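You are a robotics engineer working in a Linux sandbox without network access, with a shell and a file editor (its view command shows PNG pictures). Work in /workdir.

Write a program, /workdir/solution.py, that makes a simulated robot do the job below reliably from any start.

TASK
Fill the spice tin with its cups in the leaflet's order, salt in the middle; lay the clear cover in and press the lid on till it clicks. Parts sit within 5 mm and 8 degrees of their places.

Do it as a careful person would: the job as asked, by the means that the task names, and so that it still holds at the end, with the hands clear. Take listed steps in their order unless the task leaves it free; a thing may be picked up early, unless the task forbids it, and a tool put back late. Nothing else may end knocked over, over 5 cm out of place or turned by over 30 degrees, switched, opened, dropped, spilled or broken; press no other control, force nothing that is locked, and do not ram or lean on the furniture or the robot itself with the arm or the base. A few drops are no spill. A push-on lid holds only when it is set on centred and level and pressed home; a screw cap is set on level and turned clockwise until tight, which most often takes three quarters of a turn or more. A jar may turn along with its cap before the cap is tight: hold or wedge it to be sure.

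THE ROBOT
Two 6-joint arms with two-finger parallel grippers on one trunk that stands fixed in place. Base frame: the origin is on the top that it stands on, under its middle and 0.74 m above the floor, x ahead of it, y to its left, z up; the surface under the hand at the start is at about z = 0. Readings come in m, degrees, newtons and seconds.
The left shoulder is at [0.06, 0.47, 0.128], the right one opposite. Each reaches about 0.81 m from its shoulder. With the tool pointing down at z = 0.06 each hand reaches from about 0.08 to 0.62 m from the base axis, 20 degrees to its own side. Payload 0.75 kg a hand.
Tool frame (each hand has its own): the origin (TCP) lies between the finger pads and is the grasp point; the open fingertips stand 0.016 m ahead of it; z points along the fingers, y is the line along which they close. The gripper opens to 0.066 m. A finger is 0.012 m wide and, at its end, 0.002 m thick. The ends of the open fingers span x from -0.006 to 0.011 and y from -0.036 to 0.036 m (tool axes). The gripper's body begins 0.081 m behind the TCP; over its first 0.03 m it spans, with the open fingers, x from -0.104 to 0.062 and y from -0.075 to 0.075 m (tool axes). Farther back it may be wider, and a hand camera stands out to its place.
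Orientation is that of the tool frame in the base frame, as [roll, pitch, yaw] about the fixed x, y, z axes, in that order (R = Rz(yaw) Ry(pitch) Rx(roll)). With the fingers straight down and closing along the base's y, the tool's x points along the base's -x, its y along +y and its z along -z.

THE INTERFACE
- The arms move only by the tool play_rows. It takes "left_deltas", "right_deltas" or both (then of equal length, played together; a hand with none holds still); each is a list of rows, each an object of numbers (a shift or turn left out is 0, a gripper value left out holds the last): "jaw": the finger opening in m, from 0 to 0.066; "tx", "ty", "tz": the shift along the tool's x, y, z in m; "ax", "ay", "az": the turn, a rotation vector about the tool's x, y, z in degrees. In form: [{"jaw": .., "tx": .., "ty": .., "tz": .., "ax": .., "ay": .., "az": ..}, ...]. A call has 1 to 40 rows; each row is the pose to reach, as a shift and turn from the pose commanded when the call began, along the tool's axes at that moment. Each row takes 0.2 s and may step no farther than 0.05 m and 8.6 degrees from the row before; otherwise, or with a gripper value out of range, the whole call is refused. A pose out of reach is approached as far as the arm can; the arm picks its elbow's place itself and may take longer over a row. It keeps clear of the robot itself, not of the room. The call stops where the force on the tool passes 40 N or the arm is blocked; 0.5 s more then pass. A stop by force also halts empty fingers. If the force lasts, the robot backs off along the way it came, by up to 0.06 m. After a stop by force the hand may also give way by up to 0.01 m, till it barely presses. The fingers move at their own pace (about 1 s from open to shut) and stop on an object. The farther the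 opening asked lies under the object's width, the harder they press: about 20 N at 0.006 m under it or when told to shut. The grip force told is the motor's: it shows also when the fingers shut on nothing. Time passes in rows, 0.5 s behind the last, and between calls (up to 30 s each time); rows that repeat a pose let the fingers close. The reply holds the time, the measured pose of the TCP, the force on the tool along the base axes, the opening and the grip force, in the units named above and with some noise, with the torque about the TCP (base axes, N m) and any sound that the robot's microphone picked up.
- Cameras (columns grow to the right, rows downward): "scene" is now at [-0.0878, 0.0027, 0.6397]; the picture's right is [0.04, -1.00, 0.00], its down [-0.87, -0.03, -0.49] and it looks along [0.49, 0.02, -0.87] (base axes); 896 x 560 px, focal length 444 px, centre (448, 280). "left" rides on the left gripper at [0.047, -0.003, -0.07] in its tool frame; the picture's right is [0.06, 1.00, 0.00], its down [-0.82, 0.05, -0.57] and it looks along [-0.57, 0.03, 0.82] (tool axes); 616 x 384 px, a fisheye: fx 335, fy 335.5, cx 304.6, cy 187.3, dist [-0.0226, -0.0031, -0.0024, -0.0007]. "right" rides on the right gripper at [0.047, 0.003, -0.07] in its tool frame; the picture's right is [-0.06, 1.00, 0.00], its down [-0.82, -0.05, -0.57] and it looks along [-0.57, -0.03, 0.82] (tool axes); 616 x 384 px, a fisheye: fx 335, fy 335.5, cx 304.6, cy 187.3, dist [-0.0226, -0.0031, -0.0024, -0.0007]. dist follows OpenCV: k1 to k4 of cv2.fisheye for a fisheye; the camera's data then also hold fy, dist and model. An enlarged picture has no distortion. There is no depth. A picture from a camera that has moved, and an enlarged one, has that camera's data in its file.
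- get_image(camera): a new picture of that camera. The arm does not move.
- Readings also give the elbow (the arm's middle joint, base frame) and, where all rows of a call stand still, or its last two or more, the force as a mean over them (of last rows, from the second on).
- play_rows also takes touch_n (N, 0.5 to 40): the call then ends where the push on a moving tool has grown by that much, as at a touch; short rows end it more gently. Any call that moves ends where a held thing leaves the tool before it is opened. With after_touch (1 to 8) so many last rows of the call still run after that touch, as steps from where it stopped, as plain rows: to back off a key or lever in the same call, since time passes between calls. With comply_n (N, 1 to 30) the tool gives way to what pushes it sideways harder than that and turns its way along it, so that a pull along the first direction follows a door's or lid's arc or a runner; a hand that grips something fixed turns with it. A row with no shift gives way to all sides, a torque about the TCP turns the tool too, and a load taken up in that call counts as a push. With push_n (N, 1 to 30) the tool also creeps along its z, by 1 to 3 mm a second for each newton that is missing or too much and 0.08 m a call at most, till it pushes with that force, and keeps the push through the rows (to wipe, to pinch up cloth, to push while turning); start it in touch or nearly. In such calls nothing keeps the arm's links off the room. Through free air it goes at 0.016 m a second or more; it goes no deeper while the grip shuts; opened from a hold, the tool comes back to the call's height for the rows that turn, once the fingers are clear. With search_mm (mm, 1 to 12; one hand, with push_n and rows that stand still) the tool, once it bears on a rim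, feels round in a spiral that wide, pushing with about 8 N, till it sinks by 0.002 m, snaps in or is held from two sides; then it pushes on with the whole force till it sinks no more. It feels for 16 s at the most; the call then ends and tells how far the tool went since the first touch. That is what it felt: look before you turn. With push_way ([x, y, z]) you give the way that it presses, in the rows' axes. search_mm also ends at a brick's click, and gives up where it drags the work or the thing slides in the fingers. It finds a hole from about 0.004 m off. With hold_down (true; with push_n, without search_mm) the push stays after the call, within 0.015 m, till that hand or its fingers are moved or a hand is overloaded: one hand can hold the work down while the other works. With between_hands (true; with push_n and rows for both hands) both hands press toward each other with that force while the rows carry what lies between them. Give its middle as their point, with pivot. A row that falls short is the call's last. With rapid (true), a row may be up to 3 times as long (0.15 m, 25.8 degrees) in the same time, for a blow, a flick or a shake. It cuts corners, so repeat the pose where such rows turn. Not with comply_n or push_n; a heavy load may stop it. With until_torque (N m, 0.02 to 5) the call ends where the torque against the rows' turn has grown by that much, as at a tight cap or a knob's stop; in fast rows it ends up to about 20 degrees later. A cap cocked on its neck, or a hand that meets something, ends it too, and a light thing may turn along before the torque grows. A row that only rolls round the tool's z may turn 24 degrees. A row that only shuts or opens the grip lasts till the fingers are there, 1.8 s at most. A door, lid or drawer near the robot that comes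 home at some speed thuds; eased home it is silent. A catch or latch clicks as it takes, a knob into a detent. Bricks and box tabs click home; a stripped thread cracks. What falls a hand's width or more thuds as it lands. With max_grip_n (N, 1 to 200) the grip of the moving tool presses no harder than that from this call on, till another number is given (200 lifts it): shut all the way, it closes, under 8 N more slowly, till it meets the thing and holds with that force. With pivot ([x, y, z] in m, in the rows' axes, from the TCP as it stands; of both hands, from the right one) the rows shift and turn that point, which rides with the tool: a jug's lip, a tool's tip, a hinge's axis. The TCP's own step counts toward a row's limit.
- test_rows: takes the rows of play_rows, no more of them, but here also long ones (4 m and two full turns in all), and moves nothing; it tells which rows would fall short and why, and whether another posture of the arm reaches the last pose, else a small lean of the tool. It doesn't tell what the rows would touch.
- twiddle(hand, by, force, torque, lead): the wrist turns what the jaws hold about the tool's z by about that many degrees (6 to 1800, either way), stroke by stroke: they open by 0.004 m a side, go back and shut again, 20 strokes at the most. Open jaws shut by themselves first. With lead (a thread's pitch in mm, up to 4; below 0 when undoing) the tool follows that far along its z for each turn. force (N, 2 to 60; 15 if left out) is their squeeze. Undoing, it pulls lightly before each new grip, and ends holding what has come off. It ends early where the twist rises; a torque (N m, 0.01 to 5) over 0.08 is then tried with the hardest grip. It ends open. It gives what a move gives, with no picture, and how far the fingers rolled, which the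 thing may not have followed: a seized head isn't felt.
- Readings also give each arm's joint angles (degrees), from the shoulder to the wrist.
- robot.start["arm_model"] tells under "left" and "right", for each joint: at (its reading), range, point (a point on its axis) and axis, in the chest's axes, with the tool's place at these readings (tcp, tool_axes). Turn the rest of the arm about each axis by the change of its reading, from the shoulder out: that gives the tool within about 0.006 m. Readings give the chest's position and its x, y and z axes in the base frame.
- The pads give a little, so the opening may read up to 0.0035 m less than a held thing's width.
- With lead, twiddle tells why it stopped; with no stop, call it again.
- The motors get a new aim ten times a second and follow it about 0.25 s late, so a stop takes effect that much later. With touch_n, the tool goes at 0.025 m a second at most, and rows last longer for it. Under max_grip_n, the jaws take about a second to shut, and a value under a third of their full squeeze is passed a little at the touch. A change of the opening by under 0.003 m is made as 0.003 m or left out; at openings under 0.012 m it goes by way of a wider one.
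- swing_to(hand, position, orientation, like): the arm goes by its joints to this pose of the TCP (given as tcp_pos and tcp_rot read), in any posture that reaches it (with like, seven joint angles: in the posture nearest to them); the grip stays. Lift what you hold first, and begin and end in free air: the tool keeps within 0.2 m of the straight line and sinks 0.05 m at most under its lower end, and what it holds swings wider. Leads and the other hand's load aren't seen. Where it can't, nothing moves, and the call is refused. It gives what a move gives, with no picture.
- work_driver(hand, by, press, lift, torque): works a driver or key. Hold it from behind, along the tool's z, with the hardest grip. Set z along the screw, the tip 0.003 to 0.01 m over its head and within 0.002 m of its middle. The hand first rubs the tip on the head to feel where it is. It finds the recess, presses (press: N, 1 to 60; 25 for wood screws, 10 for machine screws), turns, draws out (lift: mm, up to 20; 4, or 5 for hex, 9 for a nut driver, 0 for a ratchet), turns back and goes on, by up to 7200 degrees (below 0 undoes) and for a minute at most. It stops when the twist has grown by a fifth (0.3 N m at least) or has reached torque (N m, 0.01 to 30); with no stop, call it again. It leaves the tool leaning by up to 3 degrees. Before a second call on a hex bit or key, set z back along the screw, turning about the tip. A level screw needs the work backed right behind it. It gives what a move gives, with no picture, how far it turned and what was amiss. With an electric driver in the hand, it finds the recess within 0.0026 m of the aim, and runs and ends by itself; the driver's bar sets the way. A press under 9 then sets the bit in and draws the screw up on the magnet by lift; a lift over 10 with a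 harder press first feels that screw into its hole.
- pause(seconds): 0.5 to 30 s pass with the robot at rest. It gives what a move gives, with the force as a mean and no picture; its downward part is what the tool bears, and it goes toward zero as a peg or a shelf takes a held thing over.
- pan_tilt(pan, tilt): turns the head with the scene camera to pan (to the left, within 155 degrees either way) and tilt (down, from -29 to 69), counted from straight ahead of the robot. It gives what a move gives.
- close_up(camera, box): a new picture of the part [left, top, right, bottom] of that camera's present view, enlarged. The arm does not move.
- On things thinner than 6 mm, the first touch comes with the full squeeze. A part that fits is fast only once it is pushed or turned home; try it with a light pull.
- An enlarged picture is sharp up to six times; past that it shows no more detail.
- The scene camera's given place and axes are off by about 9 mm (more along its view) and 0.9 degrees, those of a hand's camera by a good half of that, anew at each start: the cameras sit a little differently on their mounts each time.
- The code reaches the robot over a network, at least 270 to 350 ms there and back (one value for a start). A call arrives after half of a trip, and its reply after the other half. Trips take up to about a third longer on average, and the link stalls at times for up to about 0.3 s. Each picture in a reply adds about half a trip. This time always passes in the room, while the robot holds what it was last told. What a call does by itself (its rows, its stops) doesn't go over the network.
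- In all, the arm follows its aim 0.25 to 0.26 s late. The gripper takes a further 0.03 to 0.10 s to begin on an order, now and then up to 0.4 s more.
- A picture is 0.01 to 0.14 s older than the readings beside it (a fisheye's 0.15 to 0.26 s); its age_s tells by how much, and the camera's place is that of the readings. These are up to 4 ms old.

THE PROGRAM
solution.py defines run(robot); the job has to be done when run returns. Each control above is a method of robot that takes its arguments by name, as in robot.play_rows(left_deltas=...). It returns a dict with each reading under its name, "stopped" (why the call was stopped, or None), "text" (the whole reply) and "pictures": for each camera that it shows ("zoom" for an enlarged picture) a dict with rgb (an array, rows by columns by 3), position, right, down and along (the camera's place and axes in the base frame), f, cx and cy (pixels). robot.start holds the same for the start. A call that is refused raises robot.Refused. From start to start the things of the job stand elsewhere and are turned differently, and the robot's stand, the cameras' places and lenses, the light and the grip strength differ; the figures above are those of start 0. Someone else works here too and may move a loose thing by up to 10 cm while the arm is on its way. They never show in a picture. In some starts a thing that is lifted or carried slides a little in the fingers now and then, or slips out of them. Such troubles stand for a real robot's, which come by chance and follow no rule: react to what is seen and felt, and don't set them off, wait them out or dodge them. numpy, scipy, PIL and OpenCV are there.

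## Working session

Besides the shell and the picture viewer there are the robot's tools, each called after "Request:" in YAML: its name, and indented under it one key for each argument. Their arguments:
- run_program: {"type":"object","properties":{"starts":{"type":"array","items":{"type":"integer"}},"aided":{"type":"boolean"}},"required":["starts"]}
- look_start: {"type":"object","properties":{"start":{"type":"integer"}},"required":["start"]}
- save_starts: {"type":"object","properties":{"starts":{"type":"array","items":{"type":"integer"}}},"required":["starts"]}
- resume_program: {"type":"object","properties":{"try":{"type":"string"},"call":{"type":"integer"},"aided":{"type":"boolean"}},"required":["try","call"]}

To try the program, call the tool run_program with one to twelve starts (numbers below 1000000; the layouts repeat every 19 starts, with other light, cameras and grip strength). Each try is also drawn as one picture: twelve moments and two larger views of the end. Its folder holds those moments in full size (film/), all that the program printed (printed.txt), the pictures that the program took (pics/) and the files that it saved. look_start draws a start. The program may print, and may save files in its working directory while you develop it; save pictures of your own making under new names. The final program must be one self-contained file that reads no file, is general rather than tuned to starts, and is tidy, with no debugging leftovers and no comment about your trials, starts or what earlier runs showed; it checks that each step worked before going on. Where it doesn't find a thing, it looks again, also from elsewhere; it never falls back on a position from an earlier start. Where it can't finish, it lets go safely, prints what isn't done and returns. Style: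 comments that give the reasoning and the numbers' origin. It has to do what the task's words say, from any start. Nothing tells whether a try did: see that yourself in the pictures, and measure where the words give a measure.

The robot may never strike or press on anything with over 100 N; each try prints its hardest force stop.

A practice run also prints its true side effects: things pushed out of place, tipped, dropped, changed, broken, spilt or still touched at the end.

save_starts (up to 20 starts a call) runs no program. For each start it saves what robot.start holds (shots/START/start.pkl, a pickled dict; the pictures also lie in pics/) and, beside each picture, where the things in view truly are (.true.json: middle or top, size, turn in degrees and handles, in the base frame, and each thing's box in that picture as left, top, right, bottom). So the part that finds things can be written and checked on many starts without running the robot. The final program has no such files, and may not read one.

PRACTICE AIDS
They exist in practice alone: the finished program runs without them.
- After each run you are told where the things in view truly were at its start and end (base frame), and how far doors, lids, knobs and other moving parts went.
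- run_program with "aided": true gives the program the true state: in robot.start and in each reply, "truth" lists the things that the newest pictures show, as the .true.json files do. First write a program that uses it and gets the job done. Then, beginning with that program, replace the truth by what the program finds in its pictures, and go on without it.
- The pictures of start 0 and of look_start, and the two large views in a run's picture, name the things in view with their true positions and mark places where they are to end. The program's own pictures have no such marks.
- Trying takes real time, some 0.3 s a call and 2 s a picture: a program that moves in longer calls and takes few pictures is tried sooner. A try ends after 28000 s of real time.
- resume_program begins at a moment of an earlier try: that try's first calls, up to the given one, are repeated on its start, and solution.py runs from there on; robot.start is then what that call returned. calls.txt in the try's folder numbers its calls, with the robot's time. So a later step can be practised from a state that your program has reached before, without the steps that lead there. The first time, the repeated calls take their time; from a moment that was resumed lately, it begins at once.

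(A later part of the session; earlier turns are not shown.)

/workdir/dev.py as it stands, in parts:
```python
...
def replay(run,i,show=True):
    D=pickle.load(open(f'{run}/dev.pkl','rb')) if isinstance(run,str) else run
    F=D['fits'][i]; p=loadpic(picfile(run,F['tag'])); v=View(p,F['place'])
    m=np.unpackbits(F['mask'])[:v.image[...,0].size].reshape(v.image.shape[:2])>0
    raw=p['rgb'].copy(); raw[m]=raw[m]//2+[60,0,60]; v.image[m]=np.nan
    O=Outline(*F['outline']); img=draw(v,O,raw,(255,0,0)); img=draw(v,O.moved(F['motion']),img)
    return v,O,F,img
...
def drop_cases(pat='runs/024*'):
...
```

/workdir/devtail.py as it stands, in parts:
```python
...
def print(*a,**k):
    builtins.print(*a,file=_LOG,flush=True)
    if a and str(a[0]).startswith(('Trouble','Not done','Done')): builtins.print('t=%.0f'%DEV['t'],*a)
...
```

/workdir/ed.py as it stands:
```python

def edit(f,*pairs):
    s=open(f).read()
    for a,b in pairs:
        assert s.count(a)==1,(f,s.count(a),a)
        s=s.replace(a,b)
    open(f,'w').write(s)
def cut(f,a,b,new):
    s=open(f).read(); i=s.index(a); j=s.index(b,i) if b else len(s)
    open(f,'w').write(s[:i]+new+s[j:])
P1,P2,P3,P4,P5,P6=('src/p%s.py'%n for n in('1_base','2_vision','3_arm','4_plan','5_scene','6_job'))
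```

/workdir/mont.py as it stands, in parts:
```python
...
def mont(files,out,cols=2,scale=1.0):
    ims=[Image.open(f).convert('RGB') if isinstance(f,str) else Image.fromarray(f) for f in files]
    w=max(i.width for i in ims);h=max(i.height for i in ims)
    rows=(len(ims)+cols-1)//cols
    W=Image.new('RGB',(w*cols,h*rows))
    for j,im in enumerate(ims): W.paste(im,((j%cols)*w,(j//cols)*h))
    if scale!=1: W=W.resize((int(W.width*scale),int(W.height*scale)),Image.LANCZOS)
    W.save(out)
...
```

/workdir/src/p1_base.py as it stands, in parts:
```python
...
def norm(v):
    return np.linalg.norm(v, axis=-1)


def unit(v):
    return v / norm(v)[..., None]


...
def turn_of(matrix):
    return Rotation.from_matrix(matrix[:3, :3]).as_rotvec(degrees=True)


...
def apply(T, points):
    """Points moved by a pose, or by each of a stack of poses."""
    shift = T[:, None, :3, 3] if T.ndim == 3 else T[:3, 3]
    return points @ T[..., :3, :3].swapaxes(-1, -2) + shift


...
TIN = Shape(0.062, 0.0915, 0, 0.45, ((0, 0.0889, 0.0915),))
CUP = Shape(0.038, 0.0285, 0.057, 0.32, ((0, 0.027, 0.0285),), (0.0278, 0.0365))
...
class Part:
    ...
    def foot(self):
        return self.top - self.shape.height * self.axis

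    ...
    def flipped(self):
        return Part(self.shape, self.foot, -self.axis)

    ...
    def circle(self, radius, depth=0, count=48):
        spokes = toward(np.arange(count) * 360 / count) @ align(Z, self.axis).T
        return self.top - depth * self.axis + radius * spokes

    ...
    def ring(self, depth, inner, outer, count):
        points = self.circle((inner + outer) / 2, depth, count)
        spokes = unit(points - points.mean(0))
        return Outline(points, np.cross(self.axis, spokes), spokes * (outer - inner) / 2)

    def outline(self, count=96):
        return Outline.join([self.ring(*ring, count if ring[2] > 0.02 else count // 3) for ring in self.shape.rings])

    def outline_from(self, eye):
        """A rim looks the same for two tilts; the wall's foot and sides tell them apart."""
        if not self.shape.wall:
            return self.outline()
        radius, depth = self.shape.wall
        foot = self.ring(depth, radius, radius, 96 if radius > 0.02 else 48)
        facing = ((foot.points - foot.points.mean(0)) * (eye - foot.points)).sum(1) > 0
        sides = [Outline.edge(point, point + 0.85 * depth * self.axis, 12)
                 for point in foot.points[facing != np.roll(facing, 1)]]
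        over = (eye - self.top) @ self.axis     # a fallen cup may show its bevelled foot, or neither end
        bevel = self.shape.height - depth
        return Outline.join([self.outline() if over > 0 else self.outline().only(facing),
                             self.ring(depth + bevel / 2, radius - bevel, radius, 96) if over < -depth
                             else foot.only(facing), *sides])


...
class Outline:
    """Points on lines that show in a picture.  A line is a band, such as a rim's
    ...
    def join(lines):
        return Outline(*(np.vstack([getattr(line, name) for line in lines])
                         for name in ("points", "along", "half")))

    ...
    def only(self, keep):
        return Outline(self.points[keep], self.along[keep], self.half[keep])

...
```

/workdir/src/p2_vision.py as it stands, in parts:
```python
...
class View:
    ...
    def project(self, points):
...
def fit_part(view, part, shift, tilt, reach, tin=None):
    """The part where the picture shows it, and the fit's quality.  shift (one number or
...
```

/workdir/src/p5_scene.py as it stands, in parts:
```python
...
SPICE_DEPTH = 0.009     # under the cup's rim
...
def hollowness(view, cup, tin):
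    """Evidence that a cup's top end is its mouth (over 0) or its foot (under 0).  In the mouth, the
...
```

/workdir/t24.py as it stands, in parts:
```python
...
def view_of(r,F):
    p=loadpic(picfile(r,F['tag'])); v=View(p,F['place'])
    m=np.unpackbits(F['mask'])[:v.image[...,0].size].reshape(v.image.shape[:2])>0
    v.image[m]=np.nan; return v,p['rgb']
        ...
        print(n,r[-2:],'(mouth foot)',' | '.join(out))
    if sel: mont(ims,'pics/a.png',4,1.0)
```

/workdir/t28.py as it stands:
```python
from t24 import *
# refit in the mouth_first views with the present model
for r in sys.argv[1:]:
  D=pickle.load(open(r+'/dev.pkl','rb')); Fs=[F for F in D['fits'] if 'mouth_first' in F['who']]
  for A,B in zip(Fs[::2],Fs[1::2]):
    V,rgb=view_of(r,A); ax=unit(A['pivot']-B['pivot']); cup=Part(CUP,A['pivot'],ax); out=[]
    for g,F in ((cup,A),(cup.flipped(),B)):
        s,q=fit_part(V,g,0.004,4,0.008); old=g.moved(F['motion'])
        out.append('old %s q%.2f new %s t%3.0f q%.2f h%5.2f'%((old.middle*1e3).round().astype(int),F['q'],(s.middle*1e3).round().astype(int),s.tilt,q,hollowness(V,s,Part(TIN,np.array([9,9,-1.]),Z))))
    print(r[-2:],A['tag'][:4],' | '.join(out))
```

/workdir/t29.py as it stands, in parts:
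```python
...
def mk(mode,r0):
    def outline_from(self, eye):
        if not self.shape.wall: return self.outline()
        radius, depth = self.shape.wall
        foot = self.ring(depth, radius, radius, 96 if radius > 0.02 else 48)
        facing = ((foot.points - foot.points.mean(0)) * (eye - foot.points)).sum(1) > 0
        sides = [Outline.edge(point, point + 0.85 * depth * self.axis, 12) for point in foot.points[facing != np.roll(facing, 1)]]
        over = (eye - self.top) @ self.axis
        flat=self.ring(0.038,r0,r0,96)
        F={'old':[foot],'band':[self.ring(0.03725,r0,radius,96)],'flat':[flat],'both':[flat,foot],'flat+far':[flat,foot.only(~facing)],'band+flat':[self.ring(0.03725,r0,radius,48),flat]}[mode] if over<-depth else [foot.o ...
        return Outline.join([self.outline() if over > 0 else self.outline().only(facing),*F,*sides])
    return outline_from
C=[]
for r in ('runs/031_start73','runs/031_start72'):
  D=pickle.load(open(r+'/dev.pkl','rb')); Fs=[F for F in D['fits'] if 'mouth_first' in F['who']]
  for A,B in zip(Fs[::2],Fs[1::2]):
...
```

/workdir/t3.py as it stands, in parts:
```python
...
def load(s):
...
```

```bash
cd /workdir && cat t20.py | head -40; python - <<'EOF'
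from ed import *
edit(P1,("""        over = (eye - self.top) @ self.axis     # a fallen cup may show its bevelled foot, or neither end
        bevel = self.shape.height - depth
        return Outline.join([self.outline() if over > 0 else self.outline().only(facing),
                             self.ring(depth + bevel / 2, radius - bevel, radius, 96) if over < -depth
                             else foot.only(facing), *sides])
""","""        over = (eye - self.top) @ self.axis
        if over > 0:
            return Outline.join([self.outline(), foot.only(facing), *sides])
        # A fallen cup shows neither end, or the flat inside the bevel of its foot.
        flat = radius - (self.shape.height - depth)
        end = foot.only(facing) if over > -depth else self.ring(self.shape.height, flat, flat, 96)
        return Outline.join([self.outline().only(facing), end, *sides])
"""))
EOF
python t28.py runs/031_start72 runs/031_start75| grep -v "t  [0-9] \|t 1[0-9] "
```

```text
from dev import *
import sys
def scene_of(c):
    S=Scene(None); S.parts={k:p for k,p in c['parts'].items() if k!=c['name']}; S.board=c['board']; return S
if __name__=='__main__':
  rng=np.random.default_rng(0); out=[]
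  C=[c for c in drop_cases(sys.argv[1])][int(sys.argv[2])::2]
  for c in C:
    S=scene_of(c); line=[]; t0=time.time(); res=[]
    for v in c['views']:
        F=S.fallen(v,c['name'],c['centre']+rng.uniform(-.02,.02,3)); res.append([(q,p.top,p.axis) for q,p in F])
        def e(p): return 'e%.0f a%.0f'%(1e3*norm(p.middle-c['centre']),min(between(p.axis,c['axis']),between(-p.axis,c['axis'])) if c['axis'] is not None else p.tilt-c['tilt'])
        line.append('q%.2f %s'%(F[0][0],e(F[0][1])) if F else '-')
    print(c['run'],c['name'][:4],'|'.join('%-15s'%l for l in line),'%.0fs'%((time.time()-t0)/len(line)),flush=True); out.append(res)
72 101_ old [259 -49  51] q0.46 new [256 -48  49] t 53 q0.49 h 0.00 | old [258 -48  52] q0.45 new [258 -48  52] t127 q0.45 h 0.00
72 104_ old [257 -49  47] q0.57 new [257 -49  47] t 60 q0.57 h-0.15 | old [256 -48  50] q0.53 new [257 -48  49] t123 q0.46 h 0.00
72 106_ old [258 -49  47] q0.60 new [258 -49  47] t 60 q0.46 h 0.06 | old [257 -49  46] q0.58 new [252 -48  53] t124 q0.39 h 0.00
72 108_ old [257 -49  45] q0.63 new [257 -49  45] t 57 q0.63 h 0.54 | old [256 -48  46] q0.59 new [257 -49  47] t121 q0.47 h 0.00
72 261_ old [416 -36  42] q0.47 new [416 -36  42] t 92 q0.23 h 0.00 | old [418 -35  42] q0.57 new [418 -35  42] t 96 q0.27 h-0.84
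72 263_ old [419 -36  42] q0.58 new [419 -36  42] t 88 q0.58 h 0.00 | old [420 -36  42] q0.61 new [420 -36  42] t 91 q0.61 h 0.00
72 265_ old [418 -36  42] q0.59 new [418 -36  42] t 90 q0.59 h 0.00 | old [420 -36  42] q0.58 new [419 -35  42] t 91 q0.49 h 0.00
72 268_ old [419 -35  43] q0.52 new [419 -35  43] t 89 q0.52 h 0.00 | old [420 -34  44] q0.54 new [420 -34  44] t 91 q0.54 h 0.00
75 110_ old [327 -86  45] q0.44 new [327 -85  46] t 96 q0.39 h 0.00 | old [328 -89  45] q0.38 new [328 -89  45] t 91 q0.38 h 0.57
75 112_ old [327 -88  43] q0.65 new [327 -88  43] t 93 q0.65 h 0.00 | old [328 -89  42] q0.68 new [328 -89  42] t 87 q0.68 h 0.00
75 114_ old [328 -85  45] q0.51 new [328 -85  45] t 96 q0.31 h-0.28 | old [328 -88  44] q0.60 new [328 -88  44] t 91 q0.35 h 0.00
75 116_ old [327 -88  41] q0.61 new [327 -88  41] t 92 q0.61 h 0.00 | old [327 -90  42] q0.57 new [327 -90  42] t 89 q0.57 h 0.00
75 637_ old [272 -12  40] q0.40 new [270 -12  41] t 94 q0.27 h 0.00 | old [272 -12  41] q0.49 new [270 -12  42] t 90 q0.30 h 1.36
75 639_ old [270 -15  43] q0.39 new [270 -15  43] t 89 q0.39 h 0.00 | old [271 -15  42] q0.42 new [271 -15  42] t 92 q0.42 h 0.00
75 641_ old [271 -10  47] q0.31 new [271 -10  47] t 92 q0.31 h 0.72 | old [270 -10  44] q0.32 new [270 -10  44] t 87 q0.35 h 0.00
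75 644_ old [271 -12  40] q0.46 new [271 -12  33] t 91 q0.45 h 0.00 | old [270 -11  42] q0.50 new [270 -11  42] t 89 q0.49 h 0.00
75 685_ old [271 -12  41] q0.39 new [273 -12  39] t 90 q0.26 h 0.00 | old [270 -12  43] q0.48 new [270 -12  43] t 90 q0.29 h 2.24
75 687_ old [269 -15  43] q0.43 new [269 -15  43] t 89 q0.43 h 0.00 | old [271 -15  42] q0.42 new [271 -15  42] t 91 q0.43 h 0.00
75 689_ old [266 -10  44] q0.34 new [266 -10  44] t100 q0.34 h 0.50 | old [270 -10  44] q0.34 new [270 -10  44] t 87 q0.36 h 0.00
75 692_ old [269 -11  42] q0.49 new [270 -11  42] t 90 q0.50 h 0.00 | old [270 -11  43] q0.46 new [270 -11  42] t 90 q0.45 h 0.00
75 721_ old [269 -11  41] q0.47 new [269 -12  41] t 94 q0.39 h 0.00 | old [271 -11  41] q0.54 new [270 -11  42] t 90 q0.39 h 1.88
75 723_ old [270 -12  46] q0.45 new [270 -12  46] t 87 q0.45 h 0.00 | old [271 -12  46] q0.43 new [272 -12  47] t 92 q0.43 h 0.00
75 725_ old [262 -10  38] q0.39 new [262 -10  38] t 95 q0.39 h-0.24 | old [268 -10  42] q0.40 new [261 -10  36] t 81 q0.36 h 0.00
75 728_ old [268 -11  42] q0.54 new [269 -11  37] t 91 q0.51 h 0.00 | old [269 -11  42] q0.53 new [269 -11  41] t 87 q0.52 h 0.00
75 757_ old [269 -12  43] q0.42 new [266 -12  45] t 96 q0.28 h 0.00 | old [271 -12  41] q0.52 new [271 -12  42] t 89 q0.30 h 1.39
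75 759_ old [269 -11  43] q0.41 new [269 -11  43] t 92 q0.41 h 0.00 | old [270 -11  43] q0.40 new [270 -11  43] t 88 q0.40 h 0.00
75 761_ old [271 -10  47] q0.28 new [271 -10  47] t 92 q0.28 h 0.42 | old [272 -10  45] q0.29 new [261 -11  38] t 82 q0.33 h 0.00
75 764_ old [270 -11  40] q0.47 new [271 -12  33] t 92 q0.49 h 0.00 | old [271 -11  40] q0.49 new [271 -11  40] t 91 q0.48 h 0.00
```

```bash
cd /workdir && python -c "
from dev import *
for p in ('024','025','026'): print(p,len(drop_cases('runs/%s*'%p)))"; (python t20.py 'runs/02[56]*' 0 > /tmp/n0.txt & python t20.py 'runs/02[56]*' 1 > /tmp/n1.txt; wait); cat /tmp/n0.txt /tmp/n1.txt
```

```text
024 15
025 0
026 12
47 turm q0.56 e5 a2    |q0.36 e5 a5    |q0.36 e8 a3    |q0.46 e4 a1    |q0.46 e41 a55   4s
47 pepp q0.66 e4 a2    |q0.49 e2 a2    |q0.57 e1 a3    |q0.41 e2 a4    |q0.47 e13 a2    4s
48 salt q0.60 e12 a1   |q0.39 e14 a3   |q0.51 e13 a1   |-              |q0.42 e11 a3    4s
49 oreg q0.42 e11 a1   |q0.46 e6 a2    |q0.49 e5 a3    |q0.46 e3 a1    |q0.59 e2 a1     4s
51 salt q0.62 e3 a13   |q0.50 e1 a13   |q0.47 e2 a13   |q0.58 e2 a13   |q0.57 e2 a13    4s
52 pepp q0.45 e3 a2    |q0.53 e2 a3    |q0.51 e2 a1    |q0.59 e3 a3    |q0.51 e2 a3     4s
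47 cumi q0.45 e18 a2   |q0.38 e17 a20  |q0.45 e5 a3    |q0.38 e3 a0    |q0.53 e2 a4     4s
47 cori q0.49 e5 a1    |q0.46 e0 a1    |q0.37 e3 a5    |q0.44 e5 a2    |q0.37 e13 a2    5s
49 salt q0.41 e5 a2    |q0.51 e1 a2    |q0.46 e2 a1    |q0.52 e3 a3    |q0.57 e5 a1     4s
50 salt q0.48 e5 a2    |q0.51 e2 a3    |q0.58 e2 a3    |q0.50 e2 a3    |q0.48 e1 a0     4s
52 salt q0.36 e18 a1   |q0.39 e8 a0    |q0.42 e4 a6    |q0.40 e6 a2    |q0.39 e3 a2     4s
52 cori q0.41 e6 a2    |q0.38 e2 a1    |q0.46 e4 a4    |q0.42 e3 a2    |q0.49 e1 a3     4s
```

```bash
cd /workdir && cp src/p1_base.py /tmp/p1_new.py && cp old/src_031/p1_base.py src/p1_base.py && (python t20.py 'runs/02[56]*' 0 > /tmp/o0.txt & python t20.py 'runs/02[56]*' 1 > /tmp/o1.txt; wait); cp /tmp/p1_new.py src/p1_base.py; cat /tmp/o0.txt /tmp/o1.txt
```

```text
47 turm q0.56 e5 a2    |q0.43 e38 a48  |q0.36 e8 a3    |q0.53 e4 a3    |q0.51 e39 a55   4s
47 pepp q0.65 e6 a1    |q0.51 e2 a1    |q0.48 e8 a2    |q0.41 e2 a4    |q0.55 e1 a1     3s
48 salt q0.47 e13 a1   |q0.32 e15 a6   |q0.51 e13 a1   |-              |q0.42 e11 a3    3s
49 oreg q0.40 e6 a2    |q0.40 e19 a2   |q0.49 e5 a3    |q0.49 e3 a0    |q0.59 e2 a1     3s
51 salt q0.62 e5 a13   |q0.51 e0 a12   |q0.47 e2 a13   |q0.59 e1 a12   |q0.57 e2 a13    4s
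52 pepp q0.54 e4 a1    |q0.54 e2 a2    |q0.51 e2 a1    |q0.56 e3 a2    |q0.48 e7 a5     4s
47 cumi q0.47 e8 a2    |q0.38 e17 a20  |q0.43 e3 a3    |q0.38 e3 a0    |q0.44 e8 a3     4s
47 cori q0.49 e5 a1    |q0.44 e2 a3    |q0.38 e5 a1    |q0.40 e5 a2    |q0.36 e5 a2     3s
49 salt q0.45 e5 a1    |q0.50 e1 a2    |q0.46 e2 a1    |q0.52 e3 a1    |q0.57 e5 a1     3s
50 salt q0.48 e5 a2    |q0.56 e2 a2    |q0.52 e2 a2    |q0.51 e2 a1    |q0.48 e1 a0     3s
52 salt q0.37 e20 a1   |q0.47 e4 a1    |q0.49 e4 a4    |q0.40 e6 a2    |q0.43 e3 a2     4s
52 cori q0.48 e8 a2    |q0.38 e2 a1    |q0.50 e2 a6    |q0.42 e3 a2    |q0.62 e1 a2     4s
```

```bash
cd /workdir && cat > t30.py <<'EOF'
from t24 import *
def tin_at(D,i):
    for F in D['fits'][i::-1]:
        if F['who'] in('fit_part<check_tin','fit_part<find_tin') and F['q']>0.6 and len(F['outline'][0])==96:
            return Part(TIN,np.r_[apply(F['motion'],F['pivot'])[:2],0.074],Z)
def pol_cases(pats):
  for r in sorted(sum((glob.glob(p) for p in pats),[])):
    D=pickle.load(open(r+'/dev.pkl','rb')); I=[i for i,F in enumerate(D['fits']) if 'mouth_first' in F['who']]
    M=[[np.array(x.split(']')[0].split(),float) for x in l.split('[')[1:]] for l in open(r+'/log.txt') if l.startswith('MOUTH')]
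    G=[]
    for a,b in zip(I[::2],I[1::2]):
        if G and a==G[-1][-1][1]+1: G[-1].append((a,b))
        else: G.append([(a,b)])
    for k,g in enumerate(G):
        A,B=(D['fits'][i] for i in g[0]); cup=Part(CUP,A['pivot'],unit(A['pivot']-B['pivot']))
        known=M[k][3] if M else -Z if cup.tilt<20 else None
        if known is not None and cup.axis@known<0: cup=cup.flipped()
        V=[]
        for a,_ in g:
            v,rgb=view_of(r,D['fits'][a]); v.rgb=rgb; V.append(v)
        yield r[5:8]+r[-2:]+' '+A['tag'][:4]+('?' if known is None else ' '),cup,V,tin_at(D,g[0][0])
if __name__=='__main__':
  for nm,cup,V,tin in pol_cases(sys.argv[1:]):
    out=[]; H=Q=0
    for v in V:
        (s,q),(s2,q2)=(fit_part(v,g,0.005,5,0.01,tin) for g in (cup,cup.flipped()))
        h=hollowness(v,s,tin)*(q>.3)-hollowness(v,s2,tin)*(q2>.3); c=unit(v.eye-cup.middle)@cup.axis
        out.append('c%4.1f h%5.2f dq%5.2f'%(c,h,q-q2)); H+=h; Q+=q-q2
    print(nm,'t%3.0f'%cup.tilt,'H%5.2f Q%5.2f |'%(H,Q),' | '.join(out),flush=True)
EOF
python t30.py 'runs/029*' 'runs/03[01]*'
```

```text
02967 084_  t 89 H 0.00 Q-0.11 | c-0.6 h 0.00 dq-0.01 | c 0.0 h 0.00 dq-0.02 | c 0.3 h 0.00 dq-0.04 | c-0.0 h 0.00 dq-0.04
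02967 142_  t 92 H-0.78 Q-0.13 | c 0.7 h-0.78 dq-0.02 | c-0.0 h 0.00 dq-0.06 | c-0.4 h 0.00 dq-0.03 | c 0.0 h 0.00 dq-0.01
02967 178_  t 92 H-0.77 Q-0.11 | c 0.6 h-0.77 dq-0.02 | c-0.0 h 0.00 dq-0.05 | c-0.4 h 0.00 dq-0.05 | c-0.0 h 0.00 dq 0.02
02967 507_  t 74 H 1.63 Q 0.01 | c-0.4 h 0.72 dq-0.00 | c 0.2 h 0.00 dq 0.00 | c 0.6 h 0.91 dq-0.00 | c 0.3 h 0.00 dq 0.01
02968 213_  t 88 H-0.14 Q-0.16 | c 0.6 h 0.61 dq-0.18 | c 0.2 h 0.00 dq-0.04 | c-0.6 h-0.75 dq-0.01 | c 0.1 h 0.00 dq 0.06
02968 246_  t 89 H-0.21 Q-0.10 | c-0.6 h-0.71 dq 0.00 | c 0.1 h 0.00 dq 0.02 | c 0.6 h 0.50 dq-0.17 | c-0.2 h 0.00 dq 0.04
02968 300_  t 88 H-0.26 Q-0.16 | c 0.7 h 0.60 dq-0.16 | c 0.2 h 0.00 dq-0.01 | c-0.6 h-0.86 dq-0.01 | c 0.1 h 0.00 dq 0.02
02968 333_  t 88 H 0.07 Q-0.17 | c-0.6 h-0.65 dq-0.04 | c 0.1 h 0.00 dq 0.01 | c 0.6 h 0.71 dq-0.17 | c-0.2 h 0.00 dq 0.03
02968 442_  t 90 H 0.59 Q-0.08 | c-0.6 h 0.44 dq 0.00 | c-0.0 h 0.00 dq-0.04 | c 0.7 h 0.15 dq-0.07 | c 0.2 h 0.00 dq 0.04
02968 602_  t 67 H 0.39 Q 0.09 | c-0.2 h 0.00 dq 0.00 | c 0.4 h 0.00 dq 0.05 | c 0.9 h 0.39 dq 0.03 | c 0.4 h 0.00 dq 0.01
02969 121_  t 89 H 2.60 Q-0.02 | c-0.5 h 1.12 dq 0.02 | c-0.0 h 0.00 dq-0.02 | c 0.5 h 1.48 dq 0.01 | c 0.0 h 0.00 dq-0.03
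02969 501_  t 89 H 0.50 Q 0.14 | c-0.6 h 0.00 dq 0.05 | c 0.1 h 0.00 dq 0.01 | c 0.7 h 0.50 dq 0.09 | c-0.0 h 0.00 dq-0.02
02970 084_  t 89 H 1.98 Q 0.32 | c-0.7 h 0.85 dq 0.05 | c-0.0 h 0.00 dq 0.07 | c 0.7 h 1.13 dq 0.05 | c 0.2 h 0.00 dq 0.15
02970 196_  t 86 H 0.19 Q-0.12 | c-0.3 h 0.00 dq-0.04 | c-0.0 h 0.00 dq-0.05 | c 0.7 h 0.19 dq-0.04 | c-0.0 h 0.00 dq 0.00
02970 273_  t 90 H-2.30 Q-0.03 | c-0.4 h 0.00 dq 0.11 | c 0.0 h 0.00 dq 0.00 | c 0.4 h-0.00 dq 0.00 | c 0.4 h-2.30 dq-0.15
02970 499_  t  4 H-0.12 Q-0.44 | c 1.0 h-0.63 dq-0.09 | c 0.9 h-0.23 dq-0.18 | c 0.9 h 0.86 dq-0.11 | c 1.0 h-0.12 dq-0.06
02970 539_  t  4 H 0.26 Q-0.38 | c 1.0 h-0.22 dq-0.08 | c 0.9 h-0.22 dq-0.16 | c 0.9 h 0.82 dq-0.10 | c 1.0 h-0.12 dq-0.05
02970 653_  t  7 H-4.61 Q-0.07 | c 1.0 h-2.30 dq-0.00 | c 1.0 h-2.30 dq-0.03 | c 1.0 h 0.00 dq 0.02 | c 1.0 h 0.00 dq-0.06
02970 693_  t  4 H-0.15 Q-0.53 | c 0.8 h-0.62 dq-0.09 | c 0.9 h-0.33 dq-0.13 | c 0.8 h-0.15 dq-0.09 | c 1.0 h 0.95 dq-0.22
02971 255_  t 89 H-0.14 Q 0.07 | c 0.5 h-0.14 dq-0.02 | c 0.0 h 0.00 dq 0.00 | c-0.4 h 0.00 dq-0.01 | c-0.1 h 0.00 dq 0.10
02971 320_  t 95 H-0.70 Q 0.04 | c 0.6 h-0.74 dq-0.02 | c-0.1 h 0.00 dq-0.01 | c-0.7 h 0.04 dq 0.05 | c-0.2 h 0.00 dq 0.01
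02971 477_  t 86 H 0.14 Q 0.16 | c 0.7 h 0.14 dq 0.06 | c 0.1 h 0.00 dq 0.06 | c 0.1 h 0.00 dq 0.04Traceback (most recent call last):
  File "/workdir/t30.py", line 23, in <module>
    for nm,cup,V,tin in pol_cases(sys.argv[1:]):
                        ~~~~~~~~~^^^^^^^^^^^^^^
  File "/workdir/t30.py", line 8, in pol_cases
    D=pickle.load(open(r+'/dev.pkl','rb')); I=[i for i,F in enumerate(D['fits']) if 'mouth_first' in F['who']]
                  ~~~~^^^^^^^^^^^^^^^^^^^
FileNotFoundError: [Errno 2] No such file or directory: 'runs/030_start67/dev.pkl'
```

```bash
cd /workdir && cat > t31.py <<'EOF'
from t30 import *
want={'02968 213':[0,2],'02968 442':[0,2],'02970 499':[2],'02970 693':[3],'02970 196':[2],'02971 255':[0],'02971 320':[0,2],'02970 273':[3],'02971 477':[0]}
ims=[]
for nm,cup,V,tin in pol_cases(['runs/029*']):
    for k in want.get(nm[:9],[]):
        v=V[k]; g=cup if (v.eye-cup.middle)@cup.axis>0 else cup.flipped()
        s,q=fit_part(v,g,0.005,5,0.01,tin); s2,q2=fit_part(v,g.flipped(),0.005,5,0.01,tin)
        c=s.middle; u=v.project(c); R=int(0.045*v.focal[0]/norm(c-v.eye)); size=400; kk=size/(2*R)
        im=cv2.warpAffine(v.rgb,np.array([[kk,0,size/2-kk*u[0]],[0,kk,size/2-kk*u[1]]]),(size,size),flags=cv2.INTER_CUBIC)
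        for P,col in ((s.circle(0.027,SPICE_DEPTH,48),(0,255,0)),(s.circle(0.0278,0,48),(255,0,0))):
            for w in (v.project(P)-u)*kk+size/2: cv2.circle(im,tuple(w.astype(int)),1,col,-1)
        cv2.putText(im,'%s q%.2f/%.2f h%.2f/%.2f'%(nm[3:9],q,q2,hollowness(v,s,tin),hollowness(v,s2.flipped(),tin)),(5,20),0,0.6,(255,0,255),2); ims.append(im)
mont(ims,'pics/a.png',4,1.0)
EOF
rm -f pics/a.png; python t31.py
```

```text
(no output)
```

View /workdir/pics/a.png

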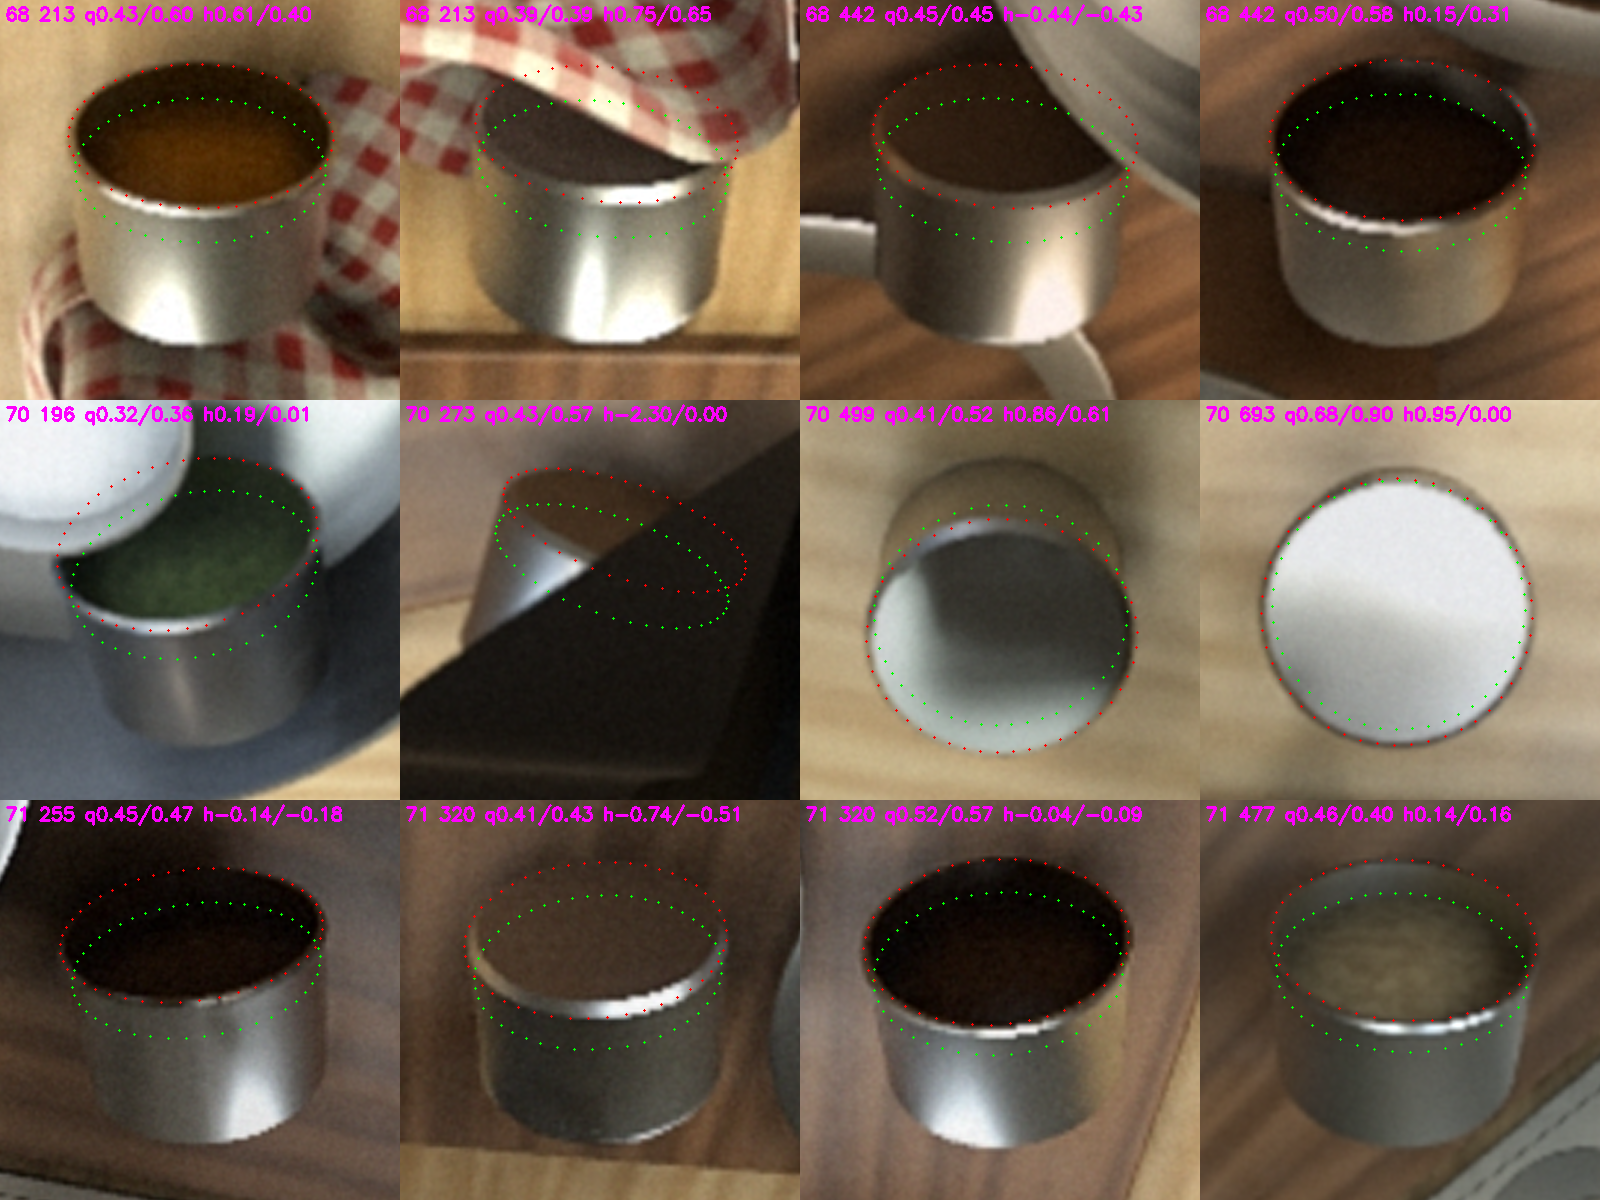

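```bash
cd /workdir && awk '/test drop of cup 3/{f=1} f' runs/031_start75/log.txt | grep -v "fit_part<fallen\|step\[" | cut -c1-170 | head -70
```

```text
Trouble: test drop of cup 3
   fit 289_zoom fit_part<find_tin q 0.74 shift [ 0.6 -0.1 -0.1] turn [0.  0.1 0. ]
   fit 289_zoom fit_part<find_tin q 0.43 shift [ 1.9 -0.1 -2.6] turn [-0.   0.1  0. ]
   fit 288_scene find_board<take_stock q 0.72 shift [-2.1  0.8  4.1] turn [0.  0.  0.2]
   fit 294_zoom fit_in_tin<cups_in_tin q 0.75 shift [-0.4  0.1  0.6] turn [0.2 0.1 0. ]
   fit 294_zoom fit_in_tin<cups_in_tin q 0.74 shift [-0. -0.  0.] turn [0. 0. 0.]
   fit 294_zoom fit_in_tin<cups_in_tin q 0.75 shift [-0.2  0.1  0.4] turn [0.2 0.1 0. ]
   fit 294_zoom fit_in_tin<cups_in_tin q 0.74 shift [-0. -0.  0.] turn [0. 0. 0.]
   fit 294_zoom fit_in_tin<cups_in_tin q 0.83 shift [ 0.3  0.  -0.5] turn [ 0.4 -0.1  0. ]
   fit 294_zoom fit_in_tin<cups_in_tin q 0.83 shift [ 0.1  0.  -0.1] turn [ 0.4 -0.1  0. ]
   fit 294_zoom fit_in_tin<cups_in_tin q 0.66 shift [ 0. -0. -0.] turn [0.2 0.1 0. ]
   fit 294_zoom fit_in_tin<cups_in_tin q 0.66 shift [-0. -0.  0.] turn [0. 0. 0.]
   fit 294_zoom fit_in_tin<cups_in_tin q 0.64 shift [ 13.   -0.9 -16.5] turn [ 0.  -1.6  0. ]
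   fit 294_zoom fit_in_tin<cups_in_tin q 0.66 shift [ 0. -0.  0.] turn [0. 0. 0.]
   fit 297_left fit_part<sight q 0.51 shift [ 0.2 -0.5 -0.1] turn [-0.   0.7  0. ]
   fit 299_left fit_part<sight q 0.52 shift [0.1 0.2 0.1] turn [0.1 0.5 0. ]
   fit 305_left check_hold<_c q 0.55 shift [ 0.4 -0.5  0.5] turn [-0.8  0.4 -1.5]
   held turmeric [-1.   0.1  2.6] axis [-23.8   0.8] op 0.0554
   fit 308_left check_hold<_c q 0.47 shift [ 0.  -0.1 -0.1] turn [-0.   0.2 -0.2]
   held turmeric [-1.   0.1  2.7] axis [-23.9   0.9] op 0.0554
   fit 308_left sight_place<lower q 0.62 shift [-2.   0.8  0. ] turn [-0.5  0.4 -0. ]
   fit 313_left check_hold<_c q 0.52 shift [-0.1  0.1  0.2] turn [ 0.1 -0.1 -0.9]
   held turmeric [-1.   0.1  2.5] axis [-23.8   0.8] op 0.0554
   fit 313_left sight_place<lower q 0.63 shift [-1.2  1.1 -0. ] turn [-0.1  1.   0.4]
   fit 325_zoom fit_part<check_tin q 0.74 shift [0.1 0.  0. ] turn [0.  0.1 0. ]
   fit 325_zoom fit_in_tin<check_tin q 0.82 shift [-0.2  0.   0.5] turn [-0.  -0.1  0. ]
   fit 325_zoom fit_in_tin<check_tin q 0.80 shift [-0.  0.  0.] turn [0. 0. 0.]
   fit 325_zoom fit_in_tin<check_tin q 0.81 shift [-0.2  0.1  0.5] turn [0.  0.1 0. ]
   fit 325_zoom fit_in_tin<check_tin q 0.81 shift [-0. -0.  0.] turn [0. 0. 0.]
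   fit 325_zoom fit_in_tin<check_tin q 0.82 shift [0.1 0.2 0.6] turn [-0.1  0.1  0. ]
   fit 325_zoom fit_in_tin<check_tin q 0.82 shift [-0.  0.  0.] turn [0. 0. 0.]
   TRUE tin [ 0.32  -0.053  0.043] | salt r1 a135.0 z35 t0 | turm r59 a-30.5 z35 t0 | chil r59 a29.6 z35 t0 | oreg r59 a92.9 z35 t0
   SEEN salt r1.5 a125.8 z54.0 t0 | chil r59.5 a31.8 z54.0 t0 | turm r59.5 a-29.1 z54.0 t0
Trouble: the oregano was not found
   fit 446_zoom fit_part<find_tin q 0.74 shift [ 0.7 -0.1 -0.5] turn [0.  0.1 0. ]
   fit 446_zoom fit_part<find_tin q 0.44 shift [ 1.9 -0.1 -2.6] turn [-0.   0.1  0. ]
   fit 445_scene find_board<take_stock q 0.71 shift [-3.6  0.8  4.1] turn [0.  0.  0.2]
   fit 451_zoom fit_in_tin<cups_in_tin q 0.81 shift [-0.4  0.   0.5] turn [0.1 0.1 0. ]
   fit 451_zoom fit_in_tin<cups_in_tin q 0.79 shift [-0. -0.  0.] turn [0. 0. 0.]
   fit 451_zoom fit_in_tin<cups_in_tin q 0.81 shift [-0.2  0.   0.3] turn [0.1 0.1 0. ]
   fit 451_zoom fit_in_tin<cups_in_tin q 0.79 shift [-0.  0.  0.] turn [0. 0. 0.]
   fit 451_zoom fit_in_tin<cups_in_tin q 0.82 shift [-0.4  0.1  0.5] turn [0.1 0.1 0. ]
   fit 451_zoom fit_in_tin<cups_in_tin q 0.81 shift [-0.  0.  0.] turn [0. 0. 0.]
   fit 451_zoom fit_in_tin<cups_in_tin q 0.82 shift [ 0.1 -0.  -0.2] turn [0.1 0.  0. ]
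   fit 451_zoom fit_in_tin<cups_in_tin q 0.81 shift [-0.  0.  0.] turn [0. 0. 0.]
   fit 451_zoom fit_in_tin<cups_in_tin q 0.81 shift [ 0.1  0.  -0.1] turn [ 0.  -0.1  0. ]
   fit 451_zoom fit_in_tin<cups_in_tin q 0.81 shift [-0.  0.  0.] turn [0. 0. 0.]
   fit 451_zoom fit_in_tin<cups_in_tin q 0.81 shift [ 0.2 -0.  -0.3] turn [-0.1 -0.   0. ]
   fit 451_zoom fit_in_tin<cups_in_tin q 0.81 shift [-0. -0.  0.] turn [0. 0. 0.]
   fit 451_zoom fit_in_tin<cups_in_tin q 0.81 shift [ 0.8 -0.  -1. ] turn [-0.1 -0.1  0. ]
   fit 451_zoom fit_in_tin<cups_in_tin q 0.81 shift [-0. -0.  0.] turn [0. 0. 0.]
   fit 451_zoom fit_in_tin<cups_in_tin q 0.57 shift [ 1.3  0.  -2.3] turn [-1.4 -0.7  0. ]
   fit 451_zoom fit_in_tin<cups_in_tin q 0.28 shift [ 1.2 -2.  -0.8] turn [ -6.7 -13.9   0. ]
   fit 452_zoom fit_part<<genexpr> q 0.56 shift [-3.1  0.8  4.1] turn [ 0.3 -0.7  0. ]
   fit 452_zoom fit_part<<genexpr> q 0.56 shift [-3.1  0.8  4.1] turn [0. 0. 0.]
   fit 452_zoom fit_part<<genexpr> q 0.55 shift [-3.   0.8  4. ] turn [-24.   0.   0.]
   fit 452_zoom fit_part<<genexpr> q 0.55 shift [-3.   0.8  4. ] turn [-17.  -16.9   0. ]
   fit 452_zoom fit_part<<genexpr> q 0.54 shift [-3.   0.8  4. ] turn [  0. -24.   0.]
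   fit 452_zoom fit_part<<genexpr> q 0.55 shift [-3.   0.8  4. ] turn [ 17. -17.   0.]
   fit 452_zoom fit_part<<genexpr> q 0.54 shift [-3.   0.8  4. ] turn [24.  0.  0.]
   fit 452_zoom fit_part<<genexpr> q 0.55 shift [-3.   0.8  4. ] turn [17. 17.  0.]
   fit 452_zoom fit_part<<genexpr> q 0.53 shift [-3.   0.8  4. ] turn [ 0. 24.  0.]
   fit 452_zoom fit_part<<genexpr> q 0.52 shift [-3.   0.8  4. ] turn [-17.  17.   0.]
   fit 456_right fit_part<sight q 0.68 shift [-3.5 -3.6  0.9] turn [1.  0.8 0. ]
   fit 458_right fit_part<sight q 0.60 shift [ 0.4 -0.3  0.6] turn [-0.3 -1.5  0. ]
   fit 464_right check_hold<_c q 0.62 shift [-0.6  0.1  0.7] turn [-0.6 -0.9 -0. ]
   held cumin [5.4 0.  4.2] axis [18.6  0. ] op 0.0552
   fit 467_right check_hold<_c q 0.57 shift [ 0.1  0.1 -0.1] turn [ 0.5 -0.2 -0. ]
   held cumin [ 5.3 -0.   4.3] axis [19.   0.1] op 0.0552
   fit 467_right sight_place<lower q 0.53 shift [-0.3 -0.2  1.3] turn [-0.1  0.3 -0.8]
```

```bash
cd /workdir && awk '/fit 325_zoom/{f=1} /oregano was not found/{f=0} f' runs/031_start75/log.txt | grep "fit_part<fallen" | awk '{k=$2; if($5>m[k])m[k]=$5; n[k]++} END{for(k in m)print k,n[k],m[k]}' | sort -n | tr '\n' ';'; sed -n '/^32[5-9]\|^33[0-9]/p' runs/031_start75/calls.txt | cut -c1-120 | head -20
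```

```text
327_zoom 40 0.62;328_zoom 40 0.81;329_zoom 40 0.35;330_zoom 40 0.81;332_left 40 0.43;334_left 40 0.59;336_left 40 0.65;339_left 40 0.53;342_left 40 0.51;344_left 40 0.59;346_left 40 0.62;349_left 40 0.54;352_right 40 0.75;354_right 40 0.47;356_right 40 0.42;359_right 40 0.59;362_right 40 0.29;365_left 40 0.35;368_left 40 0.40;371_right 40 0.53;374_left 40 0.40;376_left 40 0.58;378_left 40 0.67;381_left 40 0.52;384_right 40 0.48;387_right 40 0.61;390_left 40 0.60;392_left 40 0.55;395_left 40 0.47;397_left 40 0.54;400_left 40 0.48;403_left 40 0.32;405_left 40 0.42;407_left 40 0.38;410_left 40 0.54;413_right 40 0.45;416_right 40 0.37;418_right 40 0.49;420_right 40 0.36;423_right 40 0.46;426_right 40 0.38;429_left 40 0.57;432_left 40 0.41;434_left 40 0.46;436_left 40 0.48;439_left 40 0.47;325 622.4 s close_up
326 630.8 s play_rows
327 631.1 s get_image
328 636.1 s play_rows
329 636.4 s get_image
330 640.2 s play_rows
331 640.6 s get_image
332 649.6 s play_rows
333 651.6 s play_rows
334 652.0 s get_image
335 660.8 s play_rows
336 673.9 s play_rows
337 674.3 s get_image
338 679.3 s play_rows
339 679.6 s get_image
```

```bash
cd /workdir && cat > t32.py <<'EOF'
from t30 import *
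r='runs/031_start75'; D=pickle.load(open(r+'/dev.pkl','rb')); ims=[]
for t in ('327','328','330','332','334','336','339','344'):
    I=[i for i,F in enumerate(D['fits']) if F['tag'].startswith(t+'_')]; i=max(I,key=lambda i:D['fits'][i]['q']); F=D['fits'][i]
    v,O,F,img=replay(r,i); c=apply(F['motion'],F['pivot']); print(t,c.round(3),F['q'],turn_of(F['motion']).round())
    ims.append(cv2.resize(img,(500,320)))
mont(ims,'pics/a.png',3,1.0)
EOF
rm -f pics/a.png; python t32.py
```

```text
327 [ 0.394 -0.068  0.062] 0.6163472806189453 [ 5. 12. 14.]
328 [0.317 0.024 0.053] 0.8143098482310637 [-0. -0.  0.]
330 [0.317 0.024 0.054] 0.8076890053921096 [-0. -0.  0.]
332 [0.316 0.015 0.05 ] 0.43464227014901996 [-0.  0.  0.]
334 [0.316 0.025 0.051] 0.5939674240870901 [ 2. -2.  0.]
336 [0.346 0.049 0.039] 0.653727707409288 [ 0. -0.  0.]
339 [0.317 0.023 0.047] 0.5257824730687684 [-1. -2.  0.]
344 [0.315 0.024 0.053] 0.586109054055403 [-10. -12.   0.]
```

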